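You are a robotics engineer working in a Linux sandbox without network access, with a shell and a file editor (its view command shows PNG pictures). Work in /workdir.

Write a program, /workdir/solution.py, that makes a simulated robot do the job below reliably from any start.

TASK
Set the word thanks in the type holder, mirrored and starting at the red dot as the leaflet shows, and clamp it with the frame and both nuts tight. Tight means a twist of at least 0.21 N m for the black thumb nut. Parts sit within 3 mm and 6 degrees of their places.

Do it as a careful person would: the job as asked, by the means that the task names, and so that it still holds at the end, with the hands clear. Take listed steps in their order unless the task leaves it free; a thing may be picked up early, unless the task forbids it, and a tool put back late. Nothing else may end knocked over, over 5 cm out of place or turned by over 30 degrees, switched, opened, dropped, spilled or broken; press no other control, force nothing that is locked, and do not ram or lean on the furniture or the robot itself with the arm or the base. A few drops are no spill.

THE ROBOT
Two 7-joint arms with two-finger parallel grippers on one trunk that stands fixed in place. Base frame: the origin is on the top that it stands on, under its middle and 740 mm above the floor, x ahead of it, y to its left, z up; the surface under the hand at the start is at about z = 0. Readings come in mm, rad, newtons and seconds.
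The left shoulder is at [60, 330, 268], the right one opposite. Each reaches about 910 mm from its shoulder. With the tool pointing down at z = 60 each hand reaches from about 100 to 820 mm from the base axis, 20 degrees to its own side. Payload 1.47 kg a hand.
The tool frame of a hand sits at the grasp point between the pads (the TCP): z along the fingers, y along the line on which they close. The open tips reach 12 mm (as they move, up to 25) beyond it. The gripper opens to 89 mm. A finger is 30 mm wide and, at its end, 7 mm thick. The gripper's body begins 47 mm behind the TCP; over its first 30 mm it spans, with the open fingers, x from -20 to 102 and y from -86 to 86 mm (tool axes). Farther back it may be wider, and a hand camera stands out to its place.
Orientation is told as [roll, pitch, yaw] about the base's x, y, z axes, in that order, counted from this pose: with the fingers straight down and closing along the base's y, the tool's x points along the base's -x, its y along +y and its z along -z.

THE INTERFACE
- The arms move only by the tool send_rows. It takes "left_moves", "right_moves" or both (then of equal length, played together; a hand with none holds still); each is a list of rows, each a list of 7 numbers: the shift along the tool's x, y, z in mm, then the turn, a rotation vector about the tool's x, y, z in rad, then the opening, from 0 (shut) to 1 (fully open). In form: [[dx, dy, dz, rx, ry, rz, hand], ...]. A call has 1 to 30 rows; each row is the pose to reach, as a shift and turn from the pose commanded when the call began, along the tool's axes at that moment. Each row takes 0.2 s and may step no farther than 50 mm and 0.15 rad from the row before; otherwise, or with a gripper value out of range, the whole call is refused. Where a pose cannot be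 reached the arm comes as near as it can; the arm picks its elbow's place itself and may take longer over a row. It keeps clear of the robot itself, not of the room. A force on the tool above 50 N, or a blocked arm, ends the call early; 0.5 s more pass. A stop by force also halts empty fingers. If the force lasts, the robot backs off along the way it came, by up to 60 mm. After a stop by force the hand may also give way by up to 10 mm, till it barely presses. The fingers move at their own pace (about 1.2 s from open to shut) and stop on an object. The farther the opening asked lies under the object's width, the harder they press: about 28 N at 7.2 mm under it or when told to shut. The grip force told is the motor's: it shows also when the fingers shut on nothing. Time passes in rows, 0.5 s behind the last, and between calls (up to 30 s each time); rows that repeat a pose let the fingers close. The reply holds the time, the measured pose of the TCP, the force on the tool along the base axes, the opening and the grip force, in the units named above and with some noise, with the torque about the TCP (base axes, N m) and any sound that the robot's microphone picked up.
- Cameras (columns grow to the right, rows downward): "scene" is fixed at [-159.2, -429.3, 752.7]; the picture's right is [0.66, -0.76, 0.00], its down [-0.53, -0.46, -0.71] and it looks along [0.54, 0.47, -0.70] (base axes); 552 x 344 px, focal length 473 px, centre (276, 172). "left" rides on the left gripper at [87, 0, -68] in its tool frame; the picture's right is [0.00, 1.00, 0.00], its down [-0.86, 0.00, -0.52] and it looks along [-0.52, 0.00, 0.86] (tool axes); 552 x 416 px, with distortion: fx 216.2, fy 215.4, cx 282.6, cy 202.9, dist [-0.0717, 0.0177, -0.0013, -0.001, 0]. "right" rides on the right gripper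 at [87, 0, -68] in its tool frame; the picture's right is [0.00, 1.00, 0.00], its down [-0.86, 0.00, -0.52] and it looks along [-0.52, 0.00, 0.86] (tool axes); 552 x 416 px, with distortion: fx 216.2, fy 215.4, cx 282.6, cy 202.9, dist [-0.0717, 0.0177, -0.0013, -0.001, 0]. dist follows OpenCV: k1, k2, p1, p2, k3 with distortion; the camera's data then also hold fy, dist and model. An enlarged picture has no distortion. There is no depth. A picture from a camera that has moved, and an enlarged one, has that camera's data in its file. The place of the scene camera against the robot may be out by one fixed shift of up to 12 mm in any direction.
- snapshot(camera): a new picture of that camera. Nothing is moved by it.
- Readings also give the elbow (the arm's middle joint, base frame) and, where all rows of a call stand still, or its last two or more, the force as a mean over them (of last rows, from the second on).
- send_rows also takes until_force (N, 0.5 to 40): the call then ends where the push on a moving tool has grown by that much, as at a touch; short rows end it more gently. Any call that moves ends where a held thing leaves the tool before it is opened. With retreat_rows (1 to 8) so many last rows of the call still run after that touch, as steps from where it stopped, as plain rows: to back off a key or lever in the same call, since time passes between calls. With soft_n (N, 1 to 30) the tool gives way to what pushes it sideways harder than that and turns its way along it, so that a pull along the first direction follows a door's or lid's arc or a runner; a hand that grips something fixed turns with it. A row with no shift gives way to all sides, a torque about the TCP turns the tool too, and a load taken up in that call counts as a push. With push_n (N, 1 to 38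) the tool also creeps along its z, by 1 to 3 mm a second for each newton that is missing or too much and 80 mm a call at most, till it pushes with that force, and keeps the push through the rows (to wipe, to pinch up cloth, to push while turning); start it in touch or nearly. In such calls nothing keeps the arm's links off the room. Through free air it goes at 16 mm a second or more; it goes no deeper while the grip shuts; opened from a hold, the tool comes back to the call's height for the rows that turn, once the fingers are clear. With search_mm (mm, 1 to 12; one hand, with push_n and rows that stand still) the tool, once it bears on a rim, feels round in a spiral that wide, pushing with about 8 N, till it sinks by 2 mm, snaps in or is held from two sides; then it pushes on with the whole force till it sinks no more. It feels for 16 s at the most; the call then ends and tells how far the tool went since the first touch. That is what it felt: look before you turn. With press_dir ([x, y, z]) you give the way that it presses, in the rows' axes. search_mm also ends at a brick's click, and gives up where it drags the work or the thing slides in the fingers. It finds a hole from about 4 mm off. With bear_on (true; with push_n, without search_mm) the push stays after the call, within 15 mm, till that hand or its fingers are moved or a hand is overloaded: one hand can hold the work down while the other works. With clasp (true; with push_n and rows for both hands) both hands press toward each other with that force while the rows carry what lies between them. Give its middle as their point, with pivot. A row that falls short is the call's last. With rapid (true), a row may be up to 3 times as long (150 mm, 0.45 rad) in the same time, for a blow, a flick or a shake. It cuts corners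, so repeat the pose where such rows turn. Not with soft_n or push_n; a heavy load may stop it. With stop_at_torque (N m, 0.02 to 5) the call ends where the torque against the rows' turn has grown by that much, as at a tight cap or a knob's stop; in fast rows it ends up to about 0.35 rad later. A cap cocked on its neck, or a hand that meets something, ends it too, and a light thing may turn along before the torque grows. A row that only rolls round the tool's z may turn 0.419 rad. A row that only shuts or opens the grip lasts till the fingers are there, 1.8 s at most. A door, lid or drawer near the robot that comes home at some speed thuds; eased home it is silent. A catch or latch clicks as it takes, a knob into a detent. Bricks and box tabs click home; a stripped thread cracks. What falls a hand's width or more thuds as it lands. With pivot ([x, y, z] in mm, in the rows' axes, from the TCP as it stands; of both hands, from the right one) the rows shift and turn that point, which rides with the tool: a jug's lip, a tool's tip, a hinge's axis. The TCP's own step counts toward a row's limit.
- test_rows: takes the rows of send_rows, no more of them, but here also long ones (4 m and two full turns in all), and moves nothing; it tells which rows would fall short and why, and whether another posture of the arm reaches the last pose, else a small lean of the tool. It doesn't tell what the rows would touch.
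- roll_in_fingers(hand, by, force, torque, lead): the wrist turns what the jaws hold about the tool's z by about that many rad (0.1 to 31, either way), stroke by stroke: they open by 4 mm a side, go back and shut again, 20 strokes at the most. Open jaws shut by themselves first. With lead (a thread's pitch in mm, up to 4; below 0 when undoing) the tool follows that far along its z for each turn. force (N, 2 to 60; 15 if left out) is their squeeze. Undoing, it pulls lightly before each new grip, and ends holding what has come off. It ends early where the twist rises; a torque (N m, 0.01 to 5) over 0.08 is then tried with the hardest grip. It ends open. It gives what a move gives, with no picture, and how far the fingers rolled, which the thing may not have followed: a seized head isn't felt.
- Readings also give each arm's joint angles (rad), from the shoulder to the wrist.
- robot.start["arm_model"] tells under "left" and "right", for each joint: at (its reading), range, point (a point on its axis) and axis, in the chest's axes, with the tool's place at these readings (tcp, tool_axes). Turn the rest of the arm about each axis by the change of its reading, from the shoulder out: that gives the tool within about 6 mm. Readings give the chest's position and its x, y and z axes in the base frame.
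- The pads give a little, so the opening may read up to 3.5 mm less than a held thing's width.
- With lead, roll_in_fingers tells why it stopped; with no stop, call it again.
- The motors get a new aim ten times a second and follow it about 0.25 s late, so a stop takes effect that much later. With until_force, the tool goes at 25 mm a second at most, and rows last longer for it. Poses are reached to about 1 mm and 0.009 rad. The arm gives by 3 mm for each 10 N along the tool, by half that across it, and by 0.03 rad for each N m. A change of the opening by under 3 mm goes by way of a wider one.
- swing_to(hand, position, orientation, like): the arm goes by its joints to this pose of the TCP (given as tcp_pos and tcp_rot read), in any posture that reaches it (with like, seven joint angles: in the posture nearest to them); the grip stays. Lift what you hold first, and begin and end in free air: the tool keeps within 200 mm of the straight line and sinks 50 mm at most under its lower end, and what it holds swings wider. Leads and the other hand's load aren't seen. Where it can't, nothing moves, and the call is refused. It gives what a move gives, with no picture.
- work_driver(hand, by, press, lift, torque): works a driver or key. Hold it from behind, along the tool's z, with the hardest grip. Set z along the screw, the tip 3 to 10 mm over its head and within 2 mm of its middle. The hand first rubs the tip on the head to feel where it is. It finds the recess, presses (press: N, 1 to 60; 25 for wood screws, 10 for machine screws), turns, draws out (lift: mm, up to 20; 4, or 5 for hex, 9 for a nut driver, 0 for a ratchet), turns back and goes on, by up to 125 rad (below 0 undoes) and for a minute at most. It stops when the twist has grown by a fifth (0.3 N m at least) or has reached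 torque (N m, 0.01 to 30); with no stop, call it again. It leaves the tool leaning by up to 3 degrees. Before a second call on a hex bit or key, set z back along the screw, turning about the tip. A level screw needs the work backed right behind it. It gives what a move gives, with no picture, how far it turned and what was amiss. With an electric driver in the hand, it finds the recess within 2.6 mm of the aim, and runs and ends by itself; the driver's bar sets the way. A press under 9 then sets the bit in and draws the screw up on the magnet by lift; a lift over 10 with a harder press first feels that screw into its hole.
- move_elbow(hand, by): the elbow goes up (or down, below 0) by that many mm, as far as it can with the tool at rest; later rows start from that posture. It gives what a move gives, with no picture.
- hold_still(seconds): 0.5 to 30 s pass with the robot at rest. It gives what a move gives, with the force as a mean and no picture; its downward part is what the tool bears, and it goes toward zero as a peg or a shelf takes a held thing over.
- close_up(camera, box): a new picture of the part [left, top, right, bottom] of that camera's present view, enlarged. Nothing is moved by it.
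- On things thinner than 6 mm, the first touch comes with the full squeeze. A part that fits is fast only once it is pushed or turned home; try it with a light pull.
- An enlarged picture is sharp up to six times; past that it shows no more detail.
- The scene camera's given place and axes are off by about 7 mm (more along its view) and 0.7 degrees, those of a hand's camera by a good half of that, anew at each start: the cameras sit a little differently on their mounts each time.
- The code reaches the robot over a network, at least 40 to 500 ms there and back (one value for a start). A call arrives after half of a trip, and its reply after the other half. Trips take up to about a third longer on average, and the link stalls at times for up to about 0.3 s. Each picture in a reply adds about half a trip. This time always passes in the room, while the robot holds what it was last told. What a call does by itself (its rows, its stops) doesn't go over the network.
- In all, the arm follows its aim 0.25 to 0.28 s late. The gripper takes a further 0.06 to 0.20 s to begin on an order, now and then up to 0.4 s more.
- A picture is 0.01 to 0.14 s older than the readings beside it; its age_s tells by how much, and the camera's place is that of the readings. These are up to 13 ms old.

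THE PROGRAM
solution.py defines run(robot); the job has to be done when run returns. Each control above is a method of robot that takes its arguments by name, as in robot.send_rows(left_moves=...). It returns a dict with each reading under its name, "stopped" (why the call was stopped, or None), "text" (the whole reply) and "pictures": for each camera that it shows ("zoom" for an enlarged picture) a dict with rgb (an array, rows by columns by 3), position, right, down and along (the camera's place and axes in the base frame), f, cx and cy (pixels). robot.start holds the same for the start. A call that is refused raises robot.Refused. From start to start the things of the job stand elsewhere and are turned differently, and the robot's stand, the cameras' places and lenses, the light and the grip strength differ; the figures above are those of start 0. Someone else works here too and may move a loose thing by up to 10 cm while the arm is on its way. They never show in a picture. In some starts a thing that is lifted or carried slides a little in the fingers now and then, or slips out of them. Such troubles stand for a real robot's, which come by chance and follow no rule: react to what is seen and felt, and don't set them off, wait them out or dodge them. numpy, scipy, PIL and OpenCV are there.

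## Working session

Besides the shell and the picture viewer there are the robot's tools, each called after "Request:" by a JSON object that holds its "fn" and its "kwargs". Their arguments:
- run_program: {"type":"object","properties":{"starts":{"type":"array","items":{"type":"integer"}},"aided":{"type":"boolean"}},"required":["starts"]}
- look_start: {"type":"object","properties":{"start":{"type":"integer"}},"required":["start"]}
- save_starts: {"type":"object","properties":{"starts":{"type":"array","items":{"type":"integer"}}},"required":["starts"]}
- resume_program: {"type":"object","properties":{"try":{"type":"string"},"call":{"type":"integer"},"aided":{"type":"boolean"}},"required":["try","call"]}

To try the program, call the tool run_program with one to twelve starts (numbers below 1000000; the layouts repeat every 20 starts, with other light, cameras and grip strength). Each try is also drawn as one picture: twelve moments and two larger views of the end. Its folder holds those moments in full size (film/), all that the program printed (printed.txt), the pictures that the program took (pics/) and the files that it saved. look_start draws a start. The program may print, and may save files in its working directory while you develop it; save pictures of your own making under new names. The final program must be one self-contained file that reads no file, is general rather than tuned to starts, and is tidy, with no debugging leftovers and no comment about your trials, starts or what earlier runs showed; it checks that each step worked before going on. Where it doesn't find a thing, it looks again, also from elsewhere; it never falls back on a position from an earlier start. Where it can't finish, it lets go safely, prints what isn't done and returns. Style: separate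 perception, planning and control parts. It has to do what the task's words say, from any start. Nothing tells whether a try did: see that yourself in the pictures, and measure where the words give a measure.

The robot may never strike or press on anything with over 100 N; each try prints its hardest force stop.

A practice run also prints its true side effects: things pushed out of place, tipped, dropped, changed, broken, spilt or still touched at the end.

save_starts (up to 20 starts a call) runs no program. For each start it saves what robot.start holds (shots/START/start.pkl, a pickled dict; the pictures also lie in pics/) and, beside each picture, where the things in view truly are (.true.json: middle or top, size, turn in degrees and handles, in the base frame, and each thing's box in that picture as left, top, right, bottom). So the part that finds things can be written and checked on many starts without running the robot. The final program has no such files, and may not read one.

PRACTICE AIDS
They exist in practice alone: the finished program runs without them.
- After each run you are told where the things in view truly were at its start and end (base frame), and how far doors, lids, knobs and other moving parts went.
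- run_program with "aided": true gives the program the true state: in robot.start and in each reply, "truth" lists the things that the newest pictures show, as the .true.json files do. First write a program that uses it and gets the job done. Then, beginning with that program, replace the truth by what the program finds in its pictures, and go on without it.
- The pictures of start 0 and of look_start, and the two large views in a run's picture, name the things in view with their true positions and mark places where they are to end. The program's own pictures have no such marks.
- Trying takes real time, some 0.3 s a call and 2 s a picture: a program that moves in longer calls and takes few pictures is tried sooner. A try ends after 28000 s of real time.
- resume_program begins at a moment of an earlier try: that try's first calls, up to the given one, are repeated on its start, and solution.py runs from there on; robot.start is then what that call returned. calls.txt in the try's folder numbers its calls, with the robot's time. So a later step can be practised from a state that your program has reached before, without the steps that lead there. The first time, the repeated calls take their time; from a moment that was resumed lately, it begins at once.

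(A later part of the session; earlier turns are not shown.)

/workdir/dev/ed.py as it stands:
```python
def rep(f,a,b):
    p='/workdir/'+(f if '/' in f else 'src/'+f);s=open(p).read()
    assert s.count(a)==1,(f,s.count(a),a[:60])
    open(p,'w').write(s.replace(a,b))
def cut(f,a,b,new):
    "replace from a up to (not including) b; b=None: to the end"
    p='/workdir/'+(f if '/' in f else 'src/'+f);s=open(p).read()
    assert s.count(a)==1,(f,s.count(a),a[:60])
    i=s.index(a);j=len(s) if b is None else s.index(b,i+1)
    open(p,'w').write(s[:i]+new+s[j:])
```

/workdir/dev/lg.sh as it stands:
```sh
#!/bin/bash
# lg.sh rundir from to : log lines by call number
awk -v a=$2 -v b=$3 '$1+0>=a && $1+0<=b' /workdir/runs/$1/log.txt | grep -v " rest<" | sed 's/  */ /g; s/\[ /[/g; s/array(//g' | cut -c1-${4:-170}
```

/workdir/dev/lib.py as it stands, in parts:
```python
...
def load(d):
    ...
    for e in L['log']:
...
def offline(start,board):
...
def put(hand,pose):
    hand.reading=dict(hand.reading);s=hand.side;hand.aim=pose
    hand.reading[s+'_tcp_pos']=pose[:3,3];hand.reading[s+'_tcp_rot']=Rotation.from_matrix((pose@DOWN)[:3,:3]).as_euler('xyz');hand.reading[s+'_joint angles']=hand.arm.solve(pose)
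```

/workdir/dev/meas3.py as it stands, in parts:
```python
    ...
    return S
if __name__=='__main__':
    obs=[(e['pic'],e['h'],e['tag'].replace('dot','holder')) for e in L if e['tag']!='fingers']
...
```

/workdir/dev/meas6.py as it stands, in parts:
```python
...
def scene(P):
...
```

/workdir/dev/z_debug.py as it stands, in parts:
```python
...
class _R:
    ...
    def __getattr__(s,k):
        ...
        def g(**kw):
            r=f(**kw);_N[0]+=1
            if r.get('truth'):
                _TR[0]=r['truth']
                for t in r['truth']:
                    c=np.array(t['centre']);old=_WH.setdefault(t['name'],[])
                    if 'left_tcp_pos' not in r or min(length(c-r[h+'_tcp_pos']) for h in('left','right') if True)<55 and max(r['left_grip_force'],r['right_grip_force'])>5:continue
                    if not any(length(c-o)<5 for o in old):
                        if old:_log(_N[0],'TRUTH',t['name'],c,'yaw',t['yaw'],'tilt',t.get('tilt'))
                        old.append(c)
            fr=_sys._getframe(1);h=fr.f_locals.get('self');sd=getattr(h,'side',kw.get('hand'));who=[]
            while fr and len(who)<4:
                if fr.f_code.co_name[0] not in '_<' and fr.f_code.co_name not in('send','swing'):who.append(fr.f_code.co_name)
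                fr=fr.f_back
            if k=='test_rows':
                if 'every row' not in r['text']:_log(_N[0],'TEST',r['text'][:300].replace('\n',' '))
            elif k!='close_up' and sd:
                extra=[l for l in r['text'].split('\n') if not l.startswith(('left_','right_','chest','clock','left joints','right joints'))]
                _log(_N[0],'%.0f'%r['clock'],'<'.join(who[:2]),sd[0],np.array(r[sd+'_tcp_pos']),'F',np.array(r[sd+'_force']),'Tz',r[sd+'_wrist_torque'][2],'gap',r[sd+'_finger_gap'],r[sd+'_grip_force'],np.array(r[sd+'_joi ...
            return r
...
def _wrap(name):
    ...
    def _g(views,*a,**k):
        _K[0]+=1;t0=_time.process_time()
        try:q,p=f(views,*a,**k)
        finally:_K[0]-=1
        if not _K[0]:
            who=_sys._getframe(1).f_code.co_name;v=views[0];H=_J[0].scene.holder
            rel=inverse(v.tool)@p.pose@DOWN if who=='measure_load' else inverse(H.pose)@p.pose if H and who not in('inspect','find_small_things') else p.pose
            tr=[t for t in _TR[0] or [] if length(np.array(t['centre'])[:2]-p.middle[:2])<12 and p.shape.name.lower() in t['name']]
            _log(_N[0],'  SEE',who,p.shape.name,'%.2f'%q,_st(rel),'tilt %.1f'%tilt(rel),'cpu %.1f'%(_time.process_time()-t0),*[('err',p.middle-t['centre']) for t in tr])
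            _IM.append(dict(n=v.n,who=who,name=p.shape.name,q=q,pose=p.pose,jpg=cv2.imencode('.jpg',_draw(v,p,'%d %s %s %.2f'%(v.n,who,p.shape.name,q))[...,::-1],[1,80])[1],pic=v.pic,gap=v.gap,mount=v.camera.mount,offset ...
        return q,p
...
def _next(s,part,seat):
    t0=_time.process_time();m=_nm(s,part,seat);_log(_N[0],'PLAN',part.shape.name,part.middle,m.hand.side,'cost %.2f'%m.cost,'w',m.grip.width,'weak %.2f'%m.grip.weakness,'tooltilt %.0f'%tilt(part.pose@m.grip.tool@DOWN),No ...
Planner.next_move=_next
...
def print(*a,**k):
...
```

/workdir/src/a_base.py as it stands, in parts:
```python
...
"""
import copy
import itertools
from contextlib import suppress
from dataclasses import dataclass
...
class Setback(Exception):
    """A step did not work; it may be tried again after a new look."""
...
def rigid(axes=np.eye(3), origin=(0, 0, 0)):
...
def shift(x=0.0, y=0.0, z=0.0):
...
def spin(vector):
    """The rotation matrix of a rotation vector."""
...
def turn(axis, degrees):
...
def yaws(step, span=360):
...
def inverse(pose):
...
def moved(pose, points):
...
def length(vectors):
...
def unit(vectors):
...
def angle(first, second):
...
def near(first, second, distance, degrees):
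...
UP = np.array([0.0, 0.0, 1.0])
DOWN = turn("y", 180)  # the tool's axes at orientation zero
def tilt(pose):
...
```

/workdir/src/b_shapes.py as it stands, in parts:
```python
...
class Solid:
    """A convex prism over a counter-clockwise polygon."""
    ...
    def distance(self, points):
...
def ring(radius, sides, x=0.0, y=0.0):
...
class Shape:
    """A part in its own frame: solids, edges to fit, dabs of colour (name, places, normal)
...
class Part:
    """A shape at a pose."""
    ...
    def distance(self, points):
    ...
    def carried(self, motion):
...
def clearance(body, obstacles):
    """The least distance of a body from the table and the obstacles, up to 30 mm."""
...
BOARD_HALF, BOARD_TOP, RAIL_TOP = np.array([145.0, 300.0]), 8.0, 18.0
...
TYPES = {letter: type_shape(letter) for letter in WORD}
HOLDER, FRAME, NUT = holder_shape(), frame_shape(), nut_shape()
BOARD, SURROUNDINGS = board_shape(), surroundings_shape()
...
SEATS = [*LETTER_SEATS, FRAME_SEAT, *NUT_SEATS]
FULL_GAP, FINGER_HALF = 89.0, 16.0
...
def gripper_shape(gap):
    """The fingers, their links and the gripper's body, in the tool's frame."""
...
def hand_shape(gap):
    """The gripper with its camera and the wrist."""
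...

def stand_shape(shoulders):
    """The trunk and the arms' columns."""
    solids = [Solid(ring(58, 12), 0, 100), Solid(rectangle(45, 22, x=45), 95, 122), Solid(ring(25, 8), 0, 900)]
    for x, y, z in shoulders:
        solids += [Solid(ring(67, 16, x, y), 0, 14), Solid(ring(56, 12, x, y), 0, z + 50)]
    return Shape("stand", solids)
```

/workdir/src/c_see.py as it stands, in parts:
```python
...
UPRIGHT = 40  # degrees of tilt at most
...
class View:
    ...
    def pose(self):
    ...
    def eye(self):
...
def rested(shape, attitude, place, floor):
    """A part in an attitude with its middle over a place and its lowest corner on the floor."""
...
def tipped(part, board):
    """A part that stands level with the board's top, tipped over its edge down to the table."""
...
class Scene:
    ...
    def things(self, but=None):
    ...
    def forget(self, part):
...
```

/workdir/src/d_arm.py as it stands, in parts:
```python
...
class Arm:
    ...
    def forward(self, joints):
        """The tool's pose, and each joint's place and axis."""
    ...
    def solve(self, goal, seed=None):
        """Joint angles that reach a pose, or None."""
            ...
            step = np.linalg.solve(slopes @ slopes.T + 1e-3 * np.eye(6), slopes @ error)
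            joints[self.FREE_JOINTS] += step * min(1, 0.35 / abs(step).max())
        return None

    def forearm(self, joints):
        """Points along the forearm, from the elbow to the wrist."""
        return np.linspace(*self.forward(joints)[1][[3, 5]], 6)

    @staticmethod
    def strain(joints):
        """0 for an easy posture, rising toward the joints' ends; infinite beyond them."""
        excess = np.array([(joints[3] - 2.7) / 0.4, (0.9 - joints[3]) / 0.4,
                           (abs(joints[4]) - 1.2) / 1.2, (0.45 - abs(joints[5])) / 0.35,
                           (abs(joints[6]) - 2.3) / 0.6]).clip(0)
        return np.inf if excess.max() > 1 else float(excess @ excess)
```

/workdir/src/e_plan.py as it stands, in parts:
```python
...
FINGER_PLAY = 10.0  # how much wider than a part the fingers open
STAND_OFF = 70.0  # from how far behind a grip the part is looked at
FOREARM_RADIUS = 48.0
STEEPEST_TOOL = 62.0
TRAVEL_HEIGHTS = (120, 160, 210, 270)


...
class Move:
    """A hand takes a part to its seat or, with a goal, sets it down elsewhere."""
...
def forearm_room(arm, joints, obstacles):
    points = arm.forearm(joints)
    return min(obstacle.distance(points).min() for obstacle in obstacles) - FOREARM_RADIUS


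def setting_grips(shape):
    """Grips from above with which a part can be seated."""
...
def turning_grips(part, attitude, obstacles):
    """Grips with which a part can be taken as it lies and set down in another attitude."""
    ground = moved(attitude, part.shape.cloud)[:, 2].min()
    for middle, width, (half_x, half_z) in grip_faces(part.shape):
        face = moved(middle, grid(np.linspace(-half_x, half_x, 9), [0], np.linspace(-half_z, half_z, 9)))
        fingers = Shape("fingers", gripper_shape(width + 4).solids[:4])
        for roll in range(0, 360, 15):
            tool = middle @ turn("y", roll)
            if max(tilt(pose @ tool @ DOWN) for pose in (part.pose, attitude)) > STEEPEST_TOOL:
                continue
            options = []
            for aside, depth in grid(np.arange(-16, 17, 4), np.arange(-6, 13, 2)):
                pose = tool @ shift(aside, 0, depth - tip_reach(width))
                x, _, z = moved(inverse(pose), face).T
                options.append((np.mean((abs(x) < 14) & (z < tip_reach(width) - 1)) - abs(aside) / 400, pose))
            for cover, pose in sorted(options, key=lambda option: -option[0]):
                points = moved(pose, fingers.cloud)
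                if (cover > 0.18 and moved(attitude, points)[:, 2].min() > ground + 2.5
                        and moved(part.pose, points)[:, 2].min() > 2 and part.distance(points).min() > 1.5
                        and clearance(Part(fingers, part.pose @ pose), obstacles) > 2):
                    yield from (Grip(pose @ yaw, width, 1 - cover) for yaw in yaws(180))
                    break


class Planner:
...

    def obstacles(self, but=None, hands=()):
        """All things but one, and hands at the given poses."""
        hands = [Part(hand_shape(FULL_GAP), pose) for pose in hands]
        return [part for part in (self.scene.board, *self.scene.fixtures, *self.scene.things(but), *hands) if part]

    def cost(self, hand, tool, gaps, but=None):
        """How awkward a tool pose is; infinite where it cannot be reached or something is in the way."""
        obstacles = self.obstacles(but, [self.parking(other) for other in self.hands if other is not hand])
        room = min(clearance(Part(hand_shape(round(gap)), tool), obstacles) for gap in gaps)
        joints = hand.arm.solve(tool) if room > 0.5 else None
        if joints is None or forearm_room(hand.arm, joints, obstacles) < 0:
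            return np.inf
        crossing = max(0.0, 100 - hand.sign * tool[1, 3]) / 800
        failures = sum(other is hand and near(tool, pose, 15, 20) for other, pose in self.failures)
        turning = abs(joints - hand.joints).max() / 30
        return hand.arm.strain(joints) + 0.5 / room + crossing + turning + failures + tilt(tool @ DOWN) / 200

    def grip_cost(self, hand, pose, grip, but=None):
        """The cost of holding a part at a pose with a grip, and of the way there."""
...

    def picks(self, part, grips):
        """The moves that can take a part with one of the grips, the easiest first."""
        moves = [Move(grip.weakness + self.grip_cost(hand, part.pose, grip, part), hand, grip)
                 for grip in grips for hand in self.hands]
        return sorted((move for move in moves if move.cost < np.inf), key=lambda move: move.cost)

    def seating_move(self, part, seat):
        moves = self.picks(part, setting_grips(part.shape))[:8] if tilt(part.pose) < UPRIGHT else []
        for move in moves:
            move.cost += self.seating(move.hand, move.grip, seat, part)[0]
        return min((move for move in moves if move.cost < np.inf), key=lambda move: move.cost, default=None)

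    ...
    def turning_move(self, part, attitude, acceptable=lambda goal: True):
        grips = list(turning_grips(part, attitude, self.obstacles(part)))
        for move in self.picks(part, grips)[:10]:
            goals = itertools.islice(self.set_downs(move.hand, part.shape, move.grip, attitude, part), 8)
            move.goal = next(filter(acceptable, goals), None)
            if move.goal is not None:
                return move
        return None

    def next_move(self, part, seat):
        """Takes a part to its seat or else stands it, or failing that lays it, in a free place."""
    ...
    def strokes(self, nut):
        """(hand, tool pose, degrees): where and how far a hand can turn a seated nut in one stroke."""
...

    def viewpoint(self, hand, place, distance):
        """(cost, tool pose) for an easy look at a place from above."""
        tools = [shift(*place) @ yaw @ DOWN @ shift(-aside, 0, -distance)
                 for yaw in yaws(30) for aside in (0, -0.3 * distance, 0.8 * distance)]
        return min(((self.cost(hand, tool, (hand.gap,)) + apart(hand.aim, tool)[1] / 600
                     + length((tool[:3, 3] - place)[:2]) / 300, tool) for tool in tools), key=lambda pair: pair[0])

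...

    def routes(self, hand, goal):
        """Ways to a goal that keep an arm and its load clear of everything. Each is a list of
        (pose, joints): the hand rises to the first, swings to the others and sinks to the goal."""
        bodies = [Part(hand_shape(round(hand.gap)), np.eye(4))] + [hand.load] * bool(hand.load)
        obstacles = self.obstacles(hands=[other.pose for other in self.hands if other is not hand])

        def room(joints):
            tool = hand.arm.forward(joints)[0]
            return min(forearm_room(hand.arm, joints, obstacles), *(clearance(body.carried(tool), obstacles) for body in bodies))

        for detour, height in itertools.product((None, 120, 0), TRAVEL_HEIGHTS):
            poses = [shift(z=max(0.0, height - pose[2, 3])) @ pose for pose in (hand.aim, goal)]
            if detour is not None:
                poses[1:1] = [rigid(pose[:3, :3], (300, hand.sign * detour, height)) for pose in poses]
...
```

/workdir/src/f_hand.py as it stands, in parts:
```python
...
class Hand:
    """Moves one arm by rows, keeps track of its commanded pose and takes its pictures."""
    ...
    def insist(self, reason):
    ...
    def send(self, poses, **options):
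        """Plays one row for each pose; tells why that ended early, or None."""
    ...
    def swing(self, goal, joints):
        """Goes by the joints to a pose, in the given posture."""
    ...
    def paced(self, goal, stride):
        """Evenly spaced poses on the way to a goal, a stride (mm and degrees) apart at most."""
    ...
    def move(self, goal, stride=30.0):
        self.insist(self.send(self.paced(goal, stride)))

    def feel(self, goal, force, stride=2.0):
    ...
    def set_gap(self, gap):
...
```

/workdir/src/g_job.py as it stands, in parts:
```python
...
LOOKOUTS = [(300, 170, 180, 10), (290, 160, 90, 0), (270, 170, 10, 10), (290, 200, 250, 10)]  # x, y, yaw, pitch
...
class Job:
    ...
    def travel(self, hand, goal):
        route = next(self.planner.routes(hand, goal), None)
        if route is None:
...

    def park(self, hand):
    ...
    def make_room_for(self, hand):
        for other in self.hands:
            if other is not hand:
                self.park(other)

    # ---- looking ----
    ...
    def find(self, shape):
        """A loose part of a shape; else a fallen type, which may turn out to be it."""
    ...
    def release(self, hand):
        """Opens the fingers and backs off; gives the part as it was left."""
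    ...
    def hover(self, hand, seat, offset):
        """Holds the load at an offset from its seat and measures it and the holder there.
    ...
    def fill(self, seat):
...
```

```bash
cd /workdir; cat > dev/mk_layouts.py <<'E'
from lib import *
import json
out={}
for s in range(20):
    T={}
    for f in glob.glob(f'/workdir/shots/{s}/pics/*.true.json'):
        for t in json.load(open(f))['things']: T[(t['name'],tuple(t['centre']))]=t
    seen=[]
    for d in glob.glob(f'/workdir/runs/020_start{s}'): seen+=[e for e in pickle.load(open(d+'/seen.pkl','rb')) if e['who'] in('find_small_things','inspect','find_holder','<genexpr>')]
    b=[t for t in T.values() if 'board' in t['name']][0]
    board=Part(BOARD,shift(*b['centre'][:2])@turn('z',b['yaw']+90));L=[]
    for t in T.values():
        n=t['name']
        sh=NUT if 'nut' in n else FRAME if 'frame' in n else HOLDER if 'holder' in n else TYPES[n.split()[1].upper()] if 'letter' in n else None
        if sh is None:continue
        mid=sh.middle
        p=Part(sh,shift(*t['centre'])@turn('z',t['yaw'])@shift(*-mid))
        if t['tilt']>2:
            c=[e for e in seen if e['name']==sh.name and length(moved(e['pose'],mid)-t['centre'])<6]
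            if c:
                e=max(c,key=lambda e:e['q']);p=Part(sh,e['pose']);print(s,n,'seen q %.2f'%e['q'],'tilt %.0f/%d'%(tilt(p.pose),t['tilt']),p.middle-t['centre'],'z axis',p.pose[:3,2],'yaw',t['yaw'])
            elif t['tilt']<40:
                p=tipped(rested(sh,turn('z',t['yaw']),np.array(t['centre']),BOARD_TOP),board);p=p.carried(shift(*(t['centre']-p.middle)));print(s,n,'synth',tilt(p.pose),t['tilt'])
            else:
                c=[e for e in seen if 'letter' in e['name'] and length(moved(e['pose'],mid)-t['centre'])<12];print(s,n,'NOT SEEN',t,[(e['name'],round(e['q'],2),e['pose'][:3,2]) for e in c])
                if c:p=Part(sh,max(c,key=lambda e:e['q'])['pose']);p=p.carried(shift(*(t['centre']-p.middle)))
        L.append((sh.name,p.pose))
    out[s]=dict(board=board.pose,parts=L)
pickle.dump(out,open('/workdir/dev/layouts.pkl','wb'))
E
cd dev; python3 mk_layouts.py; cd ..; cat runs/020_start12/printed.txt | head; dev/lg.sh 020_start12 178 235 200 | grep -v "SEE find_small"
```

```text
2 black thumb nut seen q 0.88 tilt 24/27 [0.31 0.25 0.96] z axis [ 0.02 -0.4   0.91] yaw -2.0
3 letter n type seen q 0.94 tilt 91/90 [ 1.2  -0.3  -0.14] z axis [ 0.24 -0.97 -0.02] yaw -76.0
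5 type holder seen q 0.82 tilt 4/5 [-2.09  0.73  0.24] z axis [-0.08  0.    1.  ] yaw -120.0
6 letter h type seen q 0.93 tilt 91/90 [-2.41  0.13 -0.07] z axis [-0.99  0.17 -0.01] yaw -9.0
7 letter s type seen q 0.94 tilt 90/90 [-2.83  1.71  0.26] z axis [-0.72  0.7   0.  ] yaw -44.0
9 type holder seen q 0.75 tilt 9/10 [ 2.11 -0.06  0.21] z axis [-0.16 -0.    0.99] yaw -93.0
12 type holder seen q 0.82 tilt 8/9 [-0.52 -0.19 -0.42] z axis [-0.14 -0.    0.99] yaw -96.0
12 letter n type seen q 0.97 tilt 17/18 [ 0.2  -0.23 -0.29] z axis [-0.29 -0.    0.96] yaw 116.0
14 type holder seen q 0.89 tilt 5/5 [ 0.77 -0.19  0.23] z axis [-0.09 -0.    1.  ] yaw -57.0
14 letter a type seen q 0.95 tilt 90/90 [-0.44  0.09  0.34] z axis [-0.96  0.29  0.  ] yaw 163.0
14 letter s type seen q 0.95 tilt 89/90 [ 1.03 -0.6   0.64] z axis [-0.83  0.56  0.02] yaw -34.0
15 black thumb nut synth 19.492673824501615 28
16 black thumb nut synth 19.75522941577715 27
18 letter s type seen q 0.92 tilt 92/90 [ 0.34 -2.04  0.6 ] z axis [-0.95 -0.3  -0.03] yaw -162.0
19 letter h type seen q 0.69 tilt 16/17 [ 1.17 -1.1   0.46] z axis [-0.28 -0.05  0.96] yaw 117.0
19 letter n type seen q 0.95 tilt 23/23 [-0.26 -1.1  -0.81] z axis [-0.39  0.01  0.92] yaw -100.0
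Setback: the fingers missed the letter H.
Setback: it found no way there; nothing moved.
Setback: the holder with its red dot was not found.
Setback: it found no way there; nothing moved.
Setback: the holder with its red dot was not found.
Not done: the letter N is not in its place; the letter K is not in its place; the letter S
178 290 move<seat_letter r [209.6 21.6 58.6] F [-0.5 1.7 0.5] Tz 0.02 gap 21.9 26.6 
179 TRUTH letter a type [212. 15. 35.] yaw -96.0 tilt 8
179 291 set_gap<release r [209.4 21.5 57.6] F [0.7 0.4 -0.5] Tz -0.04 gap 33.6 0.0 
180 293 move<release r [198.5 21.5 127.8] F [0. 0.6 -0.2] Tz 0.0 gap 33.6 0.0 
182 SEE sees_seated letter A 0.97 [8.8 -0.7 12.1 -0. 0. -0. ] tilt 0.0 cpu 0.0 ('err', [-0.5, -0.5, -0.2]))
182 PLAN letter N [216.7 -244. 21.7] left cost 1.08 w 22.0 weak 0.00 tooltilt 17 None cpu 0.7
183 299 travel<park r [329.8 -406. 249.7] F [-0.5 -1.1 -0.7] Tz -0.01 gap 33.6 0.1 [0. 2.6 -1.5] 
184 301 set_gap<fetch l [330.1 374.4 250.2] F [0.3 0.2 -0.7] Tz 0.01 gap 32.3 0.1 
187 308 travel<survey l [269.9 169.9 299.9] F [-0.7 0.5 0.1] Tz 0.04 gap 32.3 0.0 [0. 2.4 -2.4] 
188 310 set_gap<survey l [270. 170. 300.3] F [0.7 -0.6 -0.7] Tz -0.03 gap 88.6 0.0 
189 312 travel<survey r [269.8 -169.4 299.6] F [-0.3 0.5 -0.5] Tz -0.02 gap 33.6 0.1 [-0. 2.4 -2.4] 
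190 314 set_gap<survey r [269.8 -169.8 300.6] F [0.4 0.3 0.1] Tz 0.01 gap 88.6 0.1 
196 SEE <genexpr> holder 0.32 [11.2 233. -31.2 0.7 -12.3 -172.6] tilt 8.2 cpu 0.1
196 SEE <genexpr> holder 0.28 [17.7 230.9 -30.8 0.2 -12.1 -168.2] tilt 8.2 cpu 0.1
198 SEE <genexpr> holder 0.29 [60.6 238.8 -31.3 0.7 -12.4 -173. ] tilt 8.2 cpu 0.2
198 SEE <genexpr> holder 0.29 [71.7 241.5 -31.5 0.7 -12.4 -172.9] tilt 8.2 cpu 0.1
200 SEE <genexpr> holder 0.43 [40.2 -1.2 0.2 0.1 -1. -179.8] tilt 0.6 cpu 0.4
200 SEE <genexpr> holder 0.37 [55.2 -5.1 -4.6 1.4 -12.7 -178.8] tilt 8.2 cpu 0.5
200 SETBACK the holder with its red dot was not found
201 333 travel<survey l [290.3 200.3 300.4] F [0.2 0.2 0.3] Tz 0.03 gap 88.6 0.0 [0. 2.4 1.9] 
202 339 travel<survey r [290. -199.9 299.7] F [-0.5 -0.1 -0.2] Tz 0.04 gap 88.6 0.0 [0. 2.4 1.9] 
208 SEE <genexpr> holder 0.58 [-1.5 1.7 -0.1 -0.1 0.7 -179.8] tilt 0.5 cpu 0.5 ('err', [1.5, 1.6, 1.2]))
208 SEE <genexpr> holder 0.53 [-1.2 1.5 -0. 0.1 -0.4 180. ] tilt 0.3 cpu 0.7 ('err', [1.4, 1.3, 1.2]))
209 SEE sees_seated letter N 0.02 [-11.5 -0.2 12.1 -0. 0. 0.1] tilt 0.0 cpu 0.0
210 SEE sees_seated letter N 0.05 [-13. 1.9 11.8 0. 0. -0.3] tilt 0.0 cpu 0.0
211 SEE inspect frame 0.80 [460.3 -16.5 17.5 0.1 -0.4 90.5] tilt 0.3 cpu 0.4 ('err', [2.3, 0.5, -1. ]))
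216 PLAN letter N [218.2 -243.2 21.7] left cost 1.42 w 22.0 weak 0.00 tooltilt 17 None cpu 0.6
217 363 travel<park r [330.3 -405.5 249.9] F [0.2 -0.3 0.3] Tz 0.03 gap 88.6 0.0 [0. 2.6 -1.5] 
218 365 set_gap<fetch l [290.1 200.3 300.2] F [-0.3 -0.6 1.1] Tz -0.01 gap 31.3 0.1 
221 372 travel<survey l [299.9 170.7 299.4] F [-0.3 -0.2 0.3] Tz 0.02 gap 31.3 0.0 [0. 2.5 0.7] 
222 374 set_gap<survey l [299.9 170.5 299.9] F [1.4 -0.3 0.6] Tz -0.03 gap 88.7 0.0 
223 378 travel<survey r [299.7 -170.1 300.3] F [0.4 0.5 -0.1] Tz 0.02 gap 88.6 0.0 [0. 2.5 0.7] 
229 SEE <genexpr> holder 0.51 [1.9 0.3 0. -0.1 0. 180. ] tilt 0.0 cpu 0.5 ('err', [1.6, -0.3, 1.3]))
229 SEE <genexpr> holder 0.55 [-0.3 -1.4 0.1 -0.1 0.5 179.7] tilt 0.4 cpu 0.5 ('err', [0.2, 2. , 1.1]))
231 SEE <genexpr> holder 0.43 [1.7 2.8 0.1 -0.1 0.5 178.4] tilt 0.3 cpu 0.6 ('err', [4.2, -0.4, 1.7]))
231 SEE <genexpr> holder 0.44 [9.7 7.2 -0. 0.1 -1.6 179.9] tilt 1.0 cpu 0.5 ('err', [7.2, -8.8, 2. ]))
233 SEE <genexpr> holder 0.31 [-54.9 1. -0.1 0.1 -1.3 179. ] tilt 0.8 cpu 0.5
233 SEE <genexpr> holder 0.29 [-51.5 8.4 0.2 0.4 -4.1 179.8] tilt 2.6 cpu 0.5
233 SETBACK the holder with its red dot was not found
234 396 travel<park l [329.8 374.8 249.4] F [-0.2 0.5 0.4] Tz 0.0 gap 88.7 0.1 [-0. 2.6 -1.4] 
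235 400 travel<park r [330.3 -405. 250.3] F [-0.4 0.1 0.1] Tz 0.02 gap 88.6 0.1 [0. 2.6 -1.5] 
```

```bash
cd /workdir
cat > dev/sim.py <<'E'
"offline planning run: sim.py [-j seed] [-v] layouts..."
from lib import *
import types,time
LAY=pickle.load(open('/workdir/dev/layouts.pkl','rb'));SH={s.name:s for s in[*TYPES.values(),NUT,FRAME,HOLDER]}
VERB='-v' in sys.argv
def setp(h,pose,joints):
    put(h,pose);h.reading[h.side+'_joint angles']=joints
def _move(h,goal,stride=0):
    j=h.joints
    for p in h.paced(goal,30):
        j=h.arm.solve(p,j)
        if j is None:raise Setback('rows out of reach')
    setp(h,goal,j);LOG.append(('move',h.side,goal,j))
def _swing(h,goal,j):setp(h,goal,j);LOG.append(('swing',h.side,goal,j))
def _gap(h,g):h.opening=g;h.reading=dict(h.reading);h.reading[h.side+'_finger_gap']=g
Hand.move=_move;Hand.swing=_swing;Hand.set_gap=_gap;LOG=[]
def make(s,seed=None):
    j=offline(s,(0,0));sc=j.scene;L=LAY[s];rng=np.random.default_rng(seed)
    J=lambda a:np.eye(4) if seed is None else shift(*rng.normal(0,a,2))
    sc.board=Part(BOARD,J(2)@L['board'])
    for n,p in L['parts']:
        P=Part(SH[n],J(1)@p)
        if n=='holder':sc.holder=P
        else:
            sc.loose.append(P.carried(shift(z=-min(0,clearance(P,[sc.board])))))
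    for h in j.hands:put(h,shift(280,h.sign*170,300)@turn('z',h.sign*90)@DOWN)
    return j
def look(j,k):
    x,y,yaw,pitch=LOOKOUTS[k]
    for hand in sorted(j.hands,key=lambda hand:hand.sign*hand.aim[1,3]):
        j.travel(hand,shift(x,hand.sign*y,300)@turn('z',hand.sign*yaw)@turn('y',pitch)@DOWN);hand.set_gap(FULL_GAP)
def simulate(j,out,resurvey=False):
    sc,pl=j.scene,j.planner
    look(j,0)
    for k,seat in enumerate(SEATS):
        if seat in sc.seated:continue
        for _ in range(5):
            part=j.find(seat.shape);t=time.process_time();m=pl.next_move(part,seat);t=time.process_time()-t;h=m.hand;n=len(LOG)
            j.make_room_for(h);h.set_gap(m.grip.width+FINGER_PLAY);tool=part.pose@m.grip.tool
            j.travel(h,tool@shift(z=-STAND_OFF));h.move(tool);jj=h.joints;h.set_gap(m.grip.width);sc.forget(part);h.load=Part(part.shape,inverse(m.grip.tool));h.move(shift(z=30)@tool)
            tag='%s%s%.1f'%(part.shape.name.split()[-1][0],h.side[0],m.cost)
            if VERB:print(tag,part.middle,'w',m.grip.width,'weak %.2f'%m.grip.weakness,'tilt %.0f'%tilt(tool@DOWN),jj,'cpu %.1f'%t,None if m.goal is None else (m.goal[:3,3],round(tilt(m.goal))))
            if m.goal is None:break
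            out.append(tag+'*(w%d t%d>%d %.0fs)'%(m.grip.width,round(tilt(tool@DOWN)),round(tilt(m.goal)),t))
            j.travel(h,shift(z=50)@m.goal@m.grip.tool);h.move(m.goal@m.grip.tool);sc.loose.append(j.release(h))
        else:raise Setback('endless')
        j.measure_load=j.measure_holder=lambda h:None
        tf=j.hover(h,seat,(0,0,45 if k<6 else 33));h.move(tf());h.load=h.load;part=j.release(h);sc.fill(seat,seat.carried(sc.holder.pose))
        sw=sum(l[0]=='swing' for l in LOG[n:]);out.append(tag+('~%d'%sw if sw>3 else ''))
        if seat.shape is NUT:
            h,start,deg=pl.strokes(seat.carried(sc.holder.pose));j.make_room_for(h);h.set_gap(37);j.travel(h,start@shift(z=-STAND_OFF));out.append('[%s%d]'%(h.side[0],deg))
        if resurvey:look(j,k%len(LOOKOUTS))
    for h in j.hands:j.park(h)
if __name__=='__main__':
    a=[x for x in sys.argv[1:] if x!='-v'];seed=None
    if a[0]=='-j':seed=int(a[1]);a=a[2:]
    for s in map(int,a):
        out=[];t0=time.process_time()
        try:simulate(make(s,seed),out,seed is not None)
        except Setback as e:out.append('FAIL '+str(e))
        print(s,' '.join(out),'%.0fs'%(time.process_time()-t0),flush=True)
E
python3 - <<'E'
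import sys;sys.path.insert(0,'dev')
from ed import *
rep('b_shapes.py','''def stand_shape(shoulders):''','''def rod(start, end, radius):
    """A part that encloses a link of an arm."""
    along = unit(end - start)
    axes = spin(unit(np.cross(UP, along)) * np.radians(angle(UP, along)))
    return Part(Shape("link", [Solid(ring(radius, 12), -radius, length(end - start) + radius)]), rigid(axes, start))


def stand_shape(shoulders):''')
rep('d_arm.py','''    @staticmethod
    def strain''','''    def parts(self, joints):
        """The arm with its open hand, as obstacles to the other one."""
        tool, places, _ = self.forward(joints)
        return [rod(places[1], places[3], 75), rod(places[3], places[5], 65), Part(hand_shape(FULL_GAP), tool)]

    @staticmethod
    def strain''')
cut('e_plan.py','    def obstacles(self','    def cost','''    def obstacles(self, but=None):
        return [part for part in (self.scene.board, *self.scene.fixtures, *self.scene.things(but)) if part]

    def other(self, hand):
        return next(other for other in self.hands if other is not hand)

    @lru_cache(maxsize=None)
    def parking(self, hand):
        """The free pose that keeps a hand farthest out of the other one's way."""
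        poses = [shift(*hand.arm.shoulder[:2]) @ turn("z", hand.sign * bearing) @ shift(255, 0, 180) @ yaw @ DOWN
                 for bearing in range(0, 51, 5) for yaw in yaws(45)[2:7]]
        bodies = [Part(hand_shape(FULL_GAP), pose) for pose in poses]
        return max(bodies, key=lambda body: (min(20, clearance(body, self.scene.fixtures)),
                                             (hand.sign * moved(body.pose, body.shape.cloud)[:, 1]).min())).pose

    @lru_cache(maxsize=None)
    def parked(self, hand):
        return hand.arm.parts(hand.arm.solve(self.parking(hand)))

''')
rep('e_plan.py','''self.obstacles(but, [self.parking(other) for other in self.hands if other is not hand])''','''self.obstacles(but) + self.parked(self.other(hand))''')
cut('e_plan.py','    def viewpoint','    def routes','')
rep('e_plan.py','''        obstacles = self.obstacles(hands=[other.pose for other in self.hands if other is not hand])
''','''        other = self.other(hand)
        obstacles = self.obstacles() + other.arm.parts(other.joints)
''')
rep('e_plan.py','''        moves = self.picks(part, setting_grips(part.shape))[:8] if tilt(part.pose) < UPRIGHT else []
''','''        moves = self.picks(part, setting_grips(part.shape), 6) if tilt(part.pose) < UPRIGHT else []
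''')
cut('e_plan.py','    def picks','    def seating_move','''    def picks(self, part, grips, count):
        """For each hand the easiest moves that take a part with one of the grips, sorted by cost."""
        moves = []
        for hand in self.hands:
            own = [Move(grip.weakness + self.grip_cost(hand, part.pose, grip, part), hand, grip) for grip in grips]
            moves += sorted(own, key=lambda move: move.cost)[:count]
        return sorted((move for move in moves if move.cost < np.inf), key=lambda move: move.cost)

''')
rep('e_plan.py','self.picks(part, grips)[:10]','self.picks(part, grips, 5)')
rep('e_plan.py','gripper_shape(width + 4).solids[:4]','gripper_shape(width + 7).solids[:4]')
rep('e_plan.py','''and moved(part.pose, points)[:, 2].min() > 2 and part.distance(points).min() > 1.5
''','''and moved(part.pose, points)[:, 2].min() > 2
                        and Part(fingers, pose).distance(part.shape.cloud).min() > 3
''')
rep('g_job.py','''        for other in self.hands:
            if other is not hand:
                self.park(other)
''','''        self.park(self.planner.other(hand))
''')
E
cd dev; export OMP_NUM_THREADS=1 OPENBLAS_NUM_THREADS=1; (python3 sim.py 0 1 2 3 4 5 6 7 8 9 > /tmp/a.txt 2>&1 & python3 sim.py 10 11 12 13 14 15 16 17 18 19 > /tmp/b.txt 2>&1; wait); cat /tmp/a.txt /tmp/b.txt
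```

```text
0 Tl0.4 Hl0.7 Ar0.9~7 Nr0.5 Kl0.4~5 Sr1.0~7 fr0.7 nr0.3 [r150] nr0.5 [l150] 24s
1 Tl0.4 Hr0.6 Ar0.6 Nl1.0~5 Kl0.5~4 Sr0.8~7 fr0.6 nr0.5 [l150] nr0.5 [r150] 21s
2 Tl0.4 Hl0.8 Ar0.8~7 Nl0.9~5 Kl0.4 Sl0.6 fr0.7~7 nr0.2 [r150] nr0.8~6 [l150] 21s
3 FAIL no free way for the left hand 4s
4 Tl0.3 Hl0.8 Al0.5 Nl0.9 Kl0.7 Sr0.8~7 fr0.6 nr0.5 [l150] nr0.3 [r150] 18s
5 Tl0.4 Hr0.9 Al0.8 Nl1.1 Kl0.7 Sl0.7 fl1.0 nr0.6 [r150] nl1.2~5 [l120] 17s
6 FAIL no free way for the right hand 4s
7 Tl0.4 Hl0.8 Al0.5 Nl0.9 Kl0.5 Sl1.1*(w32 t30>90 1s) Sl1.6*(w22 t45>0 0s) Sl0.4~4 fr0.7~5 nr0.3 [r150] nr0.5 [l150] 24s
8 Tr1.0 Hr0.6 Ar1.0 Nl1.0*(w22 t15>0 2s) Nl0.4 Kl0.3 Sl1.1 fl0.5 nr0.7~5 [r150] nr0.8 [l150] 21s
9 Tl0.4 Hr0.6 Al0.7 Nl0.9 Kl0.5 Sl1.0 fl0.7 nr0.6~5 [r150] nr0.9 [l150] 16s
10 Tl0.8~5 Hl0.6 Ar1.5~5 Nl0.7~7 Kl0.7*(w22 t15>0 1s) Kl0.4 Sl0.8*(w22 t45>0 2s) Sl0.5 fl0.5 nr0.5~5 [r150] nr0.6 [r150] 27s
11 Tl0.4 Hl0.8 Ar0.7~7 Nl0.9~5 Kl0.7 Sr0.8~7 fr0.6 nl1.0~5 [l150] nr0.4 [l150] 23s
12 Tl0.4 Hr0.6 Al1.3 Nr0.8*(w21 t30>0 1s) Nr0.5~4 Kl0.5 Sr1.1~5 fr0.7 nr0.6 [r150] nr0.7 [l150] 21s
13 Tl0.8~5 Hr0.7 Ar1.1 Nr0.6 Kl0.3*(w22 t0>0 2s) Kl0.6 FAIL no free way for the left hand 13s
14 Tl0.4 Hl1.0 Al0.7*(w32 t30>90 2s) Al1.2*(w22 t30>0 0s) Al0.8 Nl1.1 Kl0.6 Sl0.9*(w32 t31>90 2s) Sl1.5*(w22 t45>0 0s) Sl0.6 fl1.0 nr0.5 [r150] nl1.2~5 [l150] 25s
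15 FAIL no free way for the right hand 4s
16 Tr0.4 Hr1.0 Ar0.6 FAIL no free way for the left hand 4s
17 FAIL no free way for the right hand 4s
18 FAIL no free way for the right hand 4s
19 FAIL no free way for the left hand 4s
```

```bash
cd /workdir/dev; export OMP_NUM_THREADS=1 OPENBLAS_NUM_THREADS=1; cat > t.py <<'E'
from sim import *
import sim
for s in (0,3,6,13,15,16,17,19,8):
    j=make(s);pl=j.planner
    print(s,[(pl.parking(h)[:3,3],h.arm.solve(pl.parking(h))[[1,3,6]],round(clearance(Part(hand_shape(89),pl.parking(h)),j.scene.fixtures))) for h in j.hands])
    ot=j.travel
    def tr(hand,goal):
        try:ot(hand,goal)
        except Setback:
            o=pl.other(hand);obs=pl.obstacles()+o.arm.parts(o.joints);a,b=hand.joints,hand.arm.solve(goal)
            print('  ',hand.side,hand.aim[:3,3],a[6],'->',goal[:3,3],b[6])
            for q in np.linspace(a,b,6):
                t=hand.arm.forward(q)[0];r=[(round(clearance(Part(hand_shape(round(hand.gap)),t),[x])),x.shape.name) for x in obs];f=[(round(forearm_room(hand.arm,q,[x])),x.shape.name) for x in obs];print('     ',t[:3,3],min(r),min(f))
            raise
    j.travel=tr
    if s not in(0,8):
      with suppress(Setback):simulate(j,[])
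E
python3 t.py
```

```text
0 [(array([223.78, 525.47, 180.  ]), array([-0.74,  2.8 , -1.57]), 21), (array([ 255.47, -493.79,  180.  ]), array([-0.74,  2.8 ,  1.57]), 25)]
3 [(array([255.21, 493.83, 180.  ]), array([-0.74,  2.8 ,  0.  ]), 25), (array([ 255.47, -493.99,  180.  ]), array([-0.74,  2.8 ,  0.79]), 20)]
   left [300. 170. 300.] 0.6971451676054725 -> [255.21 493.83 180.  ] 0.00012095373953568966
      [300. 170. 300.] (30, 'board') (122, 'surroundings')
      [329.14 237.3  275.23] (20, 'surroundings') (95, 'surroundings')
      [338.59 309.13 250.76] (-42, 'surroundings') (80, 'surroundings')
      [328.09 379.51 226.67] (-29, 'surroundings') (81, 'surroundings')
      [299.2  442.72 203.05] (-2, 'surroundings') (82, 'stand')
      [255.18 493.81 179.99] (25, 'surroundings') (74, 'stand')
6 [(array([240.18, 510.44, 180.  ]), array([-0.74,  2.8 ,  0.79]), 30), (array([ 291.24, -437.64,  180.  ]), array([-0.74,  2.8 ,  0.79]), 27)]
   right [ 300. -170.  300.] 0.6973025766480192 -> [ 291.24 -437.64  180.  ] 0.7851868688217287
      [ 300.   -170.    299.99] (30, 'board') (95, 'surroundings')
      [ 323.97 -223.27  275.23] (15, 'surroundings') (128, 'surroundings')
      [ 335.01 -280.02  250.76] (-19, 'surroundings') (124, 'stand')
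      [ 332.72 -336.85  226.67] (-8, 'surroundings') (103, 'stand')
      [ 317.65 -390.41  203.05] (21, 'surroundings') (81, 'stand')
      [ 291.21 -437.63  179.99] (27, 'surroundings') (76, 'stand')
13 [(array([223.91, 525.44, 180.  ]), array([-0.74,  2.8 ,  0.79]), 30), (array([ 299.62, -417.12,  180.  ]), array([-0.74,  2.8 , -0.79]), 25)]
   left [272.02  76.3  131.35] 0.1591307182412308 -> [223.11 491.9  103.41] 0.2133653621916225
      [271.35  77.09 131.57] (30, 'board') (86, 'stand')
      [327.12 173.77 120.72] (30, 'board') (84, 'stand')
      [343.78 275.47 112.4 ] (30, 'board') (77, 'surroundings')
      [325.84 368.13 106.7 ] (-23, 'surroundings') (49, 'surroundings')
      [282.05 441.85 103.65] (12, 'surroundings') (76, 'stand')
      [223.   491.75 103.22] (29, 'surroundings') (73, 'stand')
15 [(array([240.18, 510.34, 180.  ]), array([-0.74,  2.8 ,  0.79]), 30), (array([ 291.24, -437.74,  180.  ]), array([-0.74,  2.8 ,  0.79]), 27)]
   right [ 300. -170.  300.] 0.6974418944915142 -> [ 291.24 -437.74  180.  ] 0.7850460739909426
      [ 300.   -170.    299.99] (30, 'board') (95, 'surroundings')
      [ 323.99 -223.3   275.23] (15, 'surroundings') (128, 'surroundings')
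      [ 335.03 -280.07  250.76] (-19, 'surroundings') (124, 'stand')
      [ 332.74 -336.92  226.67] (-8, 'surroundings') (103, 'stand')
      [ 317.66 -390.5   203.05] (21, 'surroundings') (82, 'stand')
      [ 291.21 -437.73  179.99] (27, 'surroundings') (76, 'stand')
16 [(array([306.18, 396.02, 180.  ]), array([-0.74,  2.8 , -0.79]), 30), (array([ 224.04, -525.32,  180.  ]), array([-0.74,  2.8 ,  0.79]), 30)]
   left [306.18 396.02 180.  ] -0.7853726449728686 -> [ 246.77 -357.54  118.85] -1.4173497933669363
      [306.15 396.01 179.99] (30, 'board') (71, 'stand')
      [420.09 311.4  240.65] (-25, 'surroundings') (78, 'surroundings')
      [501.83 161.1  262.6 ] (3, 'surroundings') (-9, 'surroundings')
      [509.64 -32.59 245.54] (30, 'board') (81, 'surroundings')
      [ 421.39 -223.17  194.4 ] (30, 'board') (131, 'stand')
      [ 246.51 -356.6   118.68] (9, 'link') (63, 'stand')
17 [(array([240.08, 510.34, 180.  ]), array([-0.74,  2.8 , -1.57]), 22), (array([ 255.37, -493.89,  180.  ]), array([-0.74,  2.8 ,  0.78]), 25)]
   right [ 300. -170.  300.] 0.6969976756865175 -> [ 255.37 -493.89  180.  ] 0.7848494983514724
      [ 300.   -170.    299.99] (30, 'board') (144, 'surroundings')
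      [ 329.18 -237.28  275.23] (30, 'board') (136, 'surroundings')
      [ 338.68 -309.11  250.76] (-19, 'surroundings') (121, 'surroundings')
      [ 328.22 -379.51  226.67] (-5, 'surroundings') (103, 'stand')
      [ 299.35 -442.74  203.05] (25, 'surroundings') (82, 'stand')
      [ 255.35 -493.86  179.99] (25, 'surroundings') (74, 'stand')
19 [(array([223.78, 525.37, 180.  ]), array([-0.74,  2.8 ,  0.79]), 30), (array([ 299.75, -417.19,  180.  ]), array([-0.74,  2.8 ,  0.  ]), 12)]
   left [300. 170. 300.] 0.6975842427421974 -> [223.78 525.37 180.  ] 0.7856343189723027
      [300. 170. 300.] (30, 'board') (145, 'stand')
      [332.22 246.78 275.23] (30, 'board') (102, 'surroundings')
      [339.39 328.67 250.76] (3, 'surroundings') (79, 'surroundings')
      [321.46 407.35 226.67] (-29, 'surroundings') (85, 'surroundings')
      [281.19 475.02 203.05] (18, 'surroundings') (82, 'stand')
      [223.76 525.34 179.99] (30, 'board') (74, 'stand')
8 [(array([223.91, 525.34, 180.  ]), array([-0.74,  2.8 ,  0.79]), 30), (array([ 311.13, -374.28,  180.  ]), array([-0.74,  2.8 ,  1.57]), 26)]
```

```bash
cd /workdir; python3 - <<'E'
import sys;sys.path.insert(0,'dev')
from ed import *
rep('a_base.py','import copy\n','import copy\nimport heapq\n')
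cut('e_plan.py','    def routes',None,'''    def route(self, hand, goal, barred):
        """The shortest way to a goal that keeps an arm and its load clear of everything, as a list
        of (pose, joints): the hand rises to the first, swings to the others and sinks to the goal."""
        other = self.other(hand)
        bodies = [Part(hand_shape(round(hand.gap)), np.eye(4))] + [hand.load] * bool(hand.load)
        obstacles = self.obstacles() + other.arm.parts(other.joints)

        def room(joints):
            tool = hand.arm.forward(joints)[0]
            return min(forearm_room(hand.arm, joints, obstacles),
                       *(clearance(body.carried(tool), obstacles) for body in bodies))

        def free(first, last):
            least = max(0.0, min(15, 0.7 * room(first), 0.7 * room(last)) - 2) + min(0.0, room(first))
            return all(room(joints) > least for joints in np.linspace(last, first, int(10 * effort(first, last)))[:-1])

        def effort(first, last):
            return 0.8 + abs(last - first).max()

        def stops(poses, seed=None):
            pairs = [(pose, hand.arm.solve(pose, seed)) for pose in poses]
            return [(pose, joints) for pose, joints in pairs if joints is not None and (
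                seed is not None or hand.arm.strain(joints) < np.inf and not any(near(pose, bar, 1, 1) for bar in barred))]

        def raised(pose):
            return [shift(z=rise) @ pose for rise in sorted({max(0.0, z - pose[2, 3]) for z in TRAVEL_HEIGHTS})]

        starts, ends = stops(raised(hand.aim), hand.joints), stops(raised(goal))
        nodes = starts + ends + stops([round_shoulder(hand, bearing, radius, height, yaw)
                                       for bearing, radius, height in DETOURS for yaw in (90, 180, 270)])
        queue, reached = [(0.0, pose[2, 3] / 100, [index]) for index, (pose, _) in enumerate(starts)], set()
        while queue and ends:
            _, spent, way = heapq.heappop(queue)
            joints = nodes[way[-1]][1]
            if way[-1] in reached or len(way) > 1 and not free(nodes[way[-2]][1], joints):
                continue
            if 0 <= way[-1] - len(starts) < len(ends):
                return [nodes[index] for index in way]
            reached.add(way[-1])
            for index, (pose, posture) in list(enumerate(nodes))[len(starts):]:
                total = spent + effort(joints, posture)
                rest = pose[2, 3] / 100 + (index >= len(starts) + len(ends)) * effort(posture, ends[0][1])
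                heapq.heappush(queue, (total + rest, total, way + [index]))
        raise Setback(f"no free way for the {hand.side} hand")
''')
rep('e_plan.py','''TRAVEL_HEIGHTS = (120, 160, 210, 270)
''','''TRAVEL_HEIGHTS = (110, 150, 200, 270)
DETOURS = [(-55, 400, 160), (-40, 290, 200), (-25, 240, 220), (0, 240, 200), (25, 240, 200)]  # bearing, radius, height
''')
rep('e_plan.py','FOREARM_RADIUS = 48.0','FOREARM_RADII = np.array([75, 55, 48, 48, 48, 48])  # from the elbow to the wrist')
rep('e_plan.py','''    return min(obstacle.distance(points).min() for obstacle in obstacles) - FOREARM_RADIUS
''','''    return min((obstacle.distance(points) - FOREARM_RADII).min() for obstacle in obstacles)


def round_shoulder(hand, bearing, radius, height, yaw):
    """An upright tool pose, given from the hand's shoulder; the bearing counts outward."""
    return (shift(*hand.arm.shoulder[:2]) @ turn("z", hand.sign * bearing) @ shift(radius, 0, height)
            @ turn("z", hand.sign * yaw) @ DOWN)
''')
cut('e_plan.py','        poses = [shift(*hand.arm.shoulder[:2])','        return max(bodies','''        bodies = [Part(hand_shape(FULL_GAP), round_shoulder(hand, bearing, 245, 220, yaw))
                  for bearing in range(-10, 51, 5) for yaw in range(60, 301, 30)]
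''')
cut('g_job.py','        route = next(self.planner.routes','    def park','''        refused = []
        while True:
            (start, _), *stops = self.planner.route(hand, goal, refused)
            hand.move(start, stride=20)
            try:
                for pose, joints in stops:
                    hand.swing(pose, joints)
            except self.robot.Refused:
                refused.append(pose)
            else:
                return hand.move(goal, stride=15)

''')
rep('f_hand.py','''        self.insist(self.send(self.paced(goal, stride)))
''','''        if not near(self.aim, goal, 0.05, 0.05):
            self.insist(self.send(self.paced(goal, stride)))
''')
E
cd dev; cat > all.sh <<'E'
#!/bin/bash
cd /workdir/dev; export OMP_NUM_THREADS=1 OPENBLAS_NUM_THREADS=1
python3 sim.py "$@" 0 1 2 3 4 5 6 7 8 9 10 > /tmp/a.txt 2>&1 & python3 sim.py "$@" 11 12 13 14 15 16 17 18 19 > /tmp/b.txt 2>&1; wait; cat /tmp/a.txt /tmp/b.txt
E
chmod +x all.sh; ./all.sh
```

```text
0 Tl0.4 Hl0.7 Ar0.9~5 Nr0.5 Kl0.4~5 Sr1.0~5 fr0.7 nr0.3 [r150] nr0.5 [l150] 27s
1 Tl0.4 Hr0.6 Ar0.6 Nl1.0~4 Kl0.5 Sr0.9~5 fr0.7 nr0.5 [l150] nr0.5 [r150] 25s
2 Tl0.4 Hl0.8 Ar0.8~5 Nl0.9~5 Kl0.5 Sl0.6 fr0.7~4 nr0.2 [r150] nr0.8~4 [l150] 25s
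3 FAIL no free way for the left hand 6s
4 Tl0.3 Hl0.8 Al0.5 Nl0.9 Kl0.7 Sr0.8~5 fr0.6 nr0.5 [l150] nr0.3~4 [r150] 22s
5 FAIL no free way for the left hand 3s
6 Tl0.4~4 FAIL no free way for the right hand 10s
7 Tl0.4 Hl0.8 Al0.5 Nl0.9 Kl0.5 Sl1.1*(w32 t30>90 1s) Sl1.6*(w22 t45>0 0s) Sl0.4 fr0.7~5 nr0.3 [r150] nr0.5 [l150] 25s
8 Tr1.0 Hr0.6 Ar1.0 Nl1.2~5 Kl0.3 Sl1.1 fl0.5 nr0.7~4 [r150] nr0.8 [l150] 20s
9 Tl0.4 Hr0.6 Al0.7~4 Nl0.9 Kl0.5 Sl1.0 fl0.7 nr0.6~4 [r150] nr0.9 [l150] 20s
10 Tl0.8~4 Hl0.6 Ar1.4~4 Nl0.7~5 Kl0.7*(w22 t15>0 1s) Kl0.4 Sr2.4~6 fl0.6~6 nr0.5~6 [r150] nr0.6 [r150] 34s
11 Tl0.4 Hl0.8 Ar0.7~5 Nl0.9~4 Kl0.8 Sr0.8~5 fr0.6 nl1.0~4 [l150] nr0.4~5 [l150] 30s
12 Tl0.4 Hr0.6 Al1.3~4 Nr0.8*(w21 t30>0 2s) Nr0.5 Kl0.5 Sr1.1~5 fr0.7 nr0.6 [r150] nr0.7 [l150] 28s
13 Tl0.8~4 Hr0.7~4 Ar1.1 Nr0.6 Kl0.3*(w22 t0>0 2s) Kl0.6 Sl0.7*(w22 t30>0 2s) Sl0.4 fl0.7 nr0.6~4 [r150] nr0.4 [l150] 33s
14 FAIL no free way for the left hand 3s
15 Tl0.4~4 Hr0.4~6 Ar0.9 Nr0.9 Kl0.4~5 Sr1.0*(w22 t15>0 2s) Sl0.7~5 fl0.6 nr0.4~6 [r150] nr1.3~4 [l150] 36s
16 FAIL no free way for the left hand 2s
17 Tl0.3~4 Hl0.7 Al0.6 Nl0.9 Kl1.2 Sl0.9 fl0.7 nl0.8 [l150] nl1.0 [l150] 19s
18 Tl0.6~5 Hl0.8 Ar0.9~7 Nl1.1~7 Kr0.9~8 FAIL no hand can take the letter S where it is 30s
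19 Tr0.9~5 FAIL no hand can take the letter H where it is 6s
```

```bash
cd /workdir/dev; export OMP_NUM_THREADS=1 OPENBLAS_NUM_THREADS=1; sed -i 's/for s in (0,3,6,13,15,16,17,19,8)/for s in map(int,sys.argv[1:])/' t.py; cp t.py t_route.py; python3 t_route.py 3 5 6
```

```text
3 [(array([260.56, 470.45, 220.  ]), array([-0.83,  2.73,  1.05]), 22), (array([ 217.61, -517.76,  220.  ]), array([-0.83,  2.73,  1.57]), 21)]
   left [300. 170. 300.] 0.6971451676054725 -> [260.56 470.45 220.  ] 1.0473054917425797
      [300. 170. 300.] (30, 'board') (98, 'surroundings')
      [323.81 234.69 283.44] (24, 'surroundings') (100, 'surroundings')
      [330.61 301.21 267.14] (-46, 'surroundings') (88, 'surroundings')
      [321.03 365.18 251.13] (-28, 'surroundings') (89, 'surroundings')
      [296.8  422.66 235.41] (-13, 'surroundings') (101, 'surroundings')
      [260.54 470.43 220.  ] (22, 'surroundings') (101, 'stand')
5 [(array([290.22, 413.69, 220.  ]), array([-0.83,  2.73, -1.05]), 20), (array([ 217.48, -517.78,  220.  ]), array([-0.83,  2.73,  0.52]), 30)]
   left [280. 170. 300.] -0.9423249864063257 -> [300. 170. 300.] 0.6972199299291248
      [279.41 170.43 299.87] (30, 'board') (14, 'surroundings')
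      [283.73 170.77 299.42] (30, 'board') (11, 'surroundings')
      [287.97 170.9  299.22] (30, 'board') (8, 'surroundings')
      [292.11 170.82 299.25] (30, 'board') (4, 'surroundings')
      [296.12 170.52 299.51] (30, 'board') (1, 'surroundings')
      [300.   170.   299.99] (30, 'board') (-2, 'surroundings')
6 [(array([217.35, 517.8 , 220.  ]), array([-0.83,  2.73,  0.52]), 26), (array([ 260.82, -470.4 ,  220.  ]), array([-0.83,  2.73, -0.  ]), 25)]
   right [ 260.82 -470.4   220.  ] -0.0003492933396898046 -> [  78.97 -113.68   93.03] -0.6882533342347203
      [ 260.8  -470.38  220.  ] (25, 'surroundings') (101, 'stand')
      [ 295.66 -377.37  189.87] (22, 'surroundings') (77, 'stand')
      [ 289.76 -279.55  162.43] (30, 'board') (70, 'stand')
      [ 245.07 -193.88  137.39] (30, 'board') (51, 'stand')
      [ 170.11 -135.17  114.38] (10, 'stand') (32, 'stand')
      [  78.98 -113.76   92.99] (19, 'stand') (32, 'stand')
```

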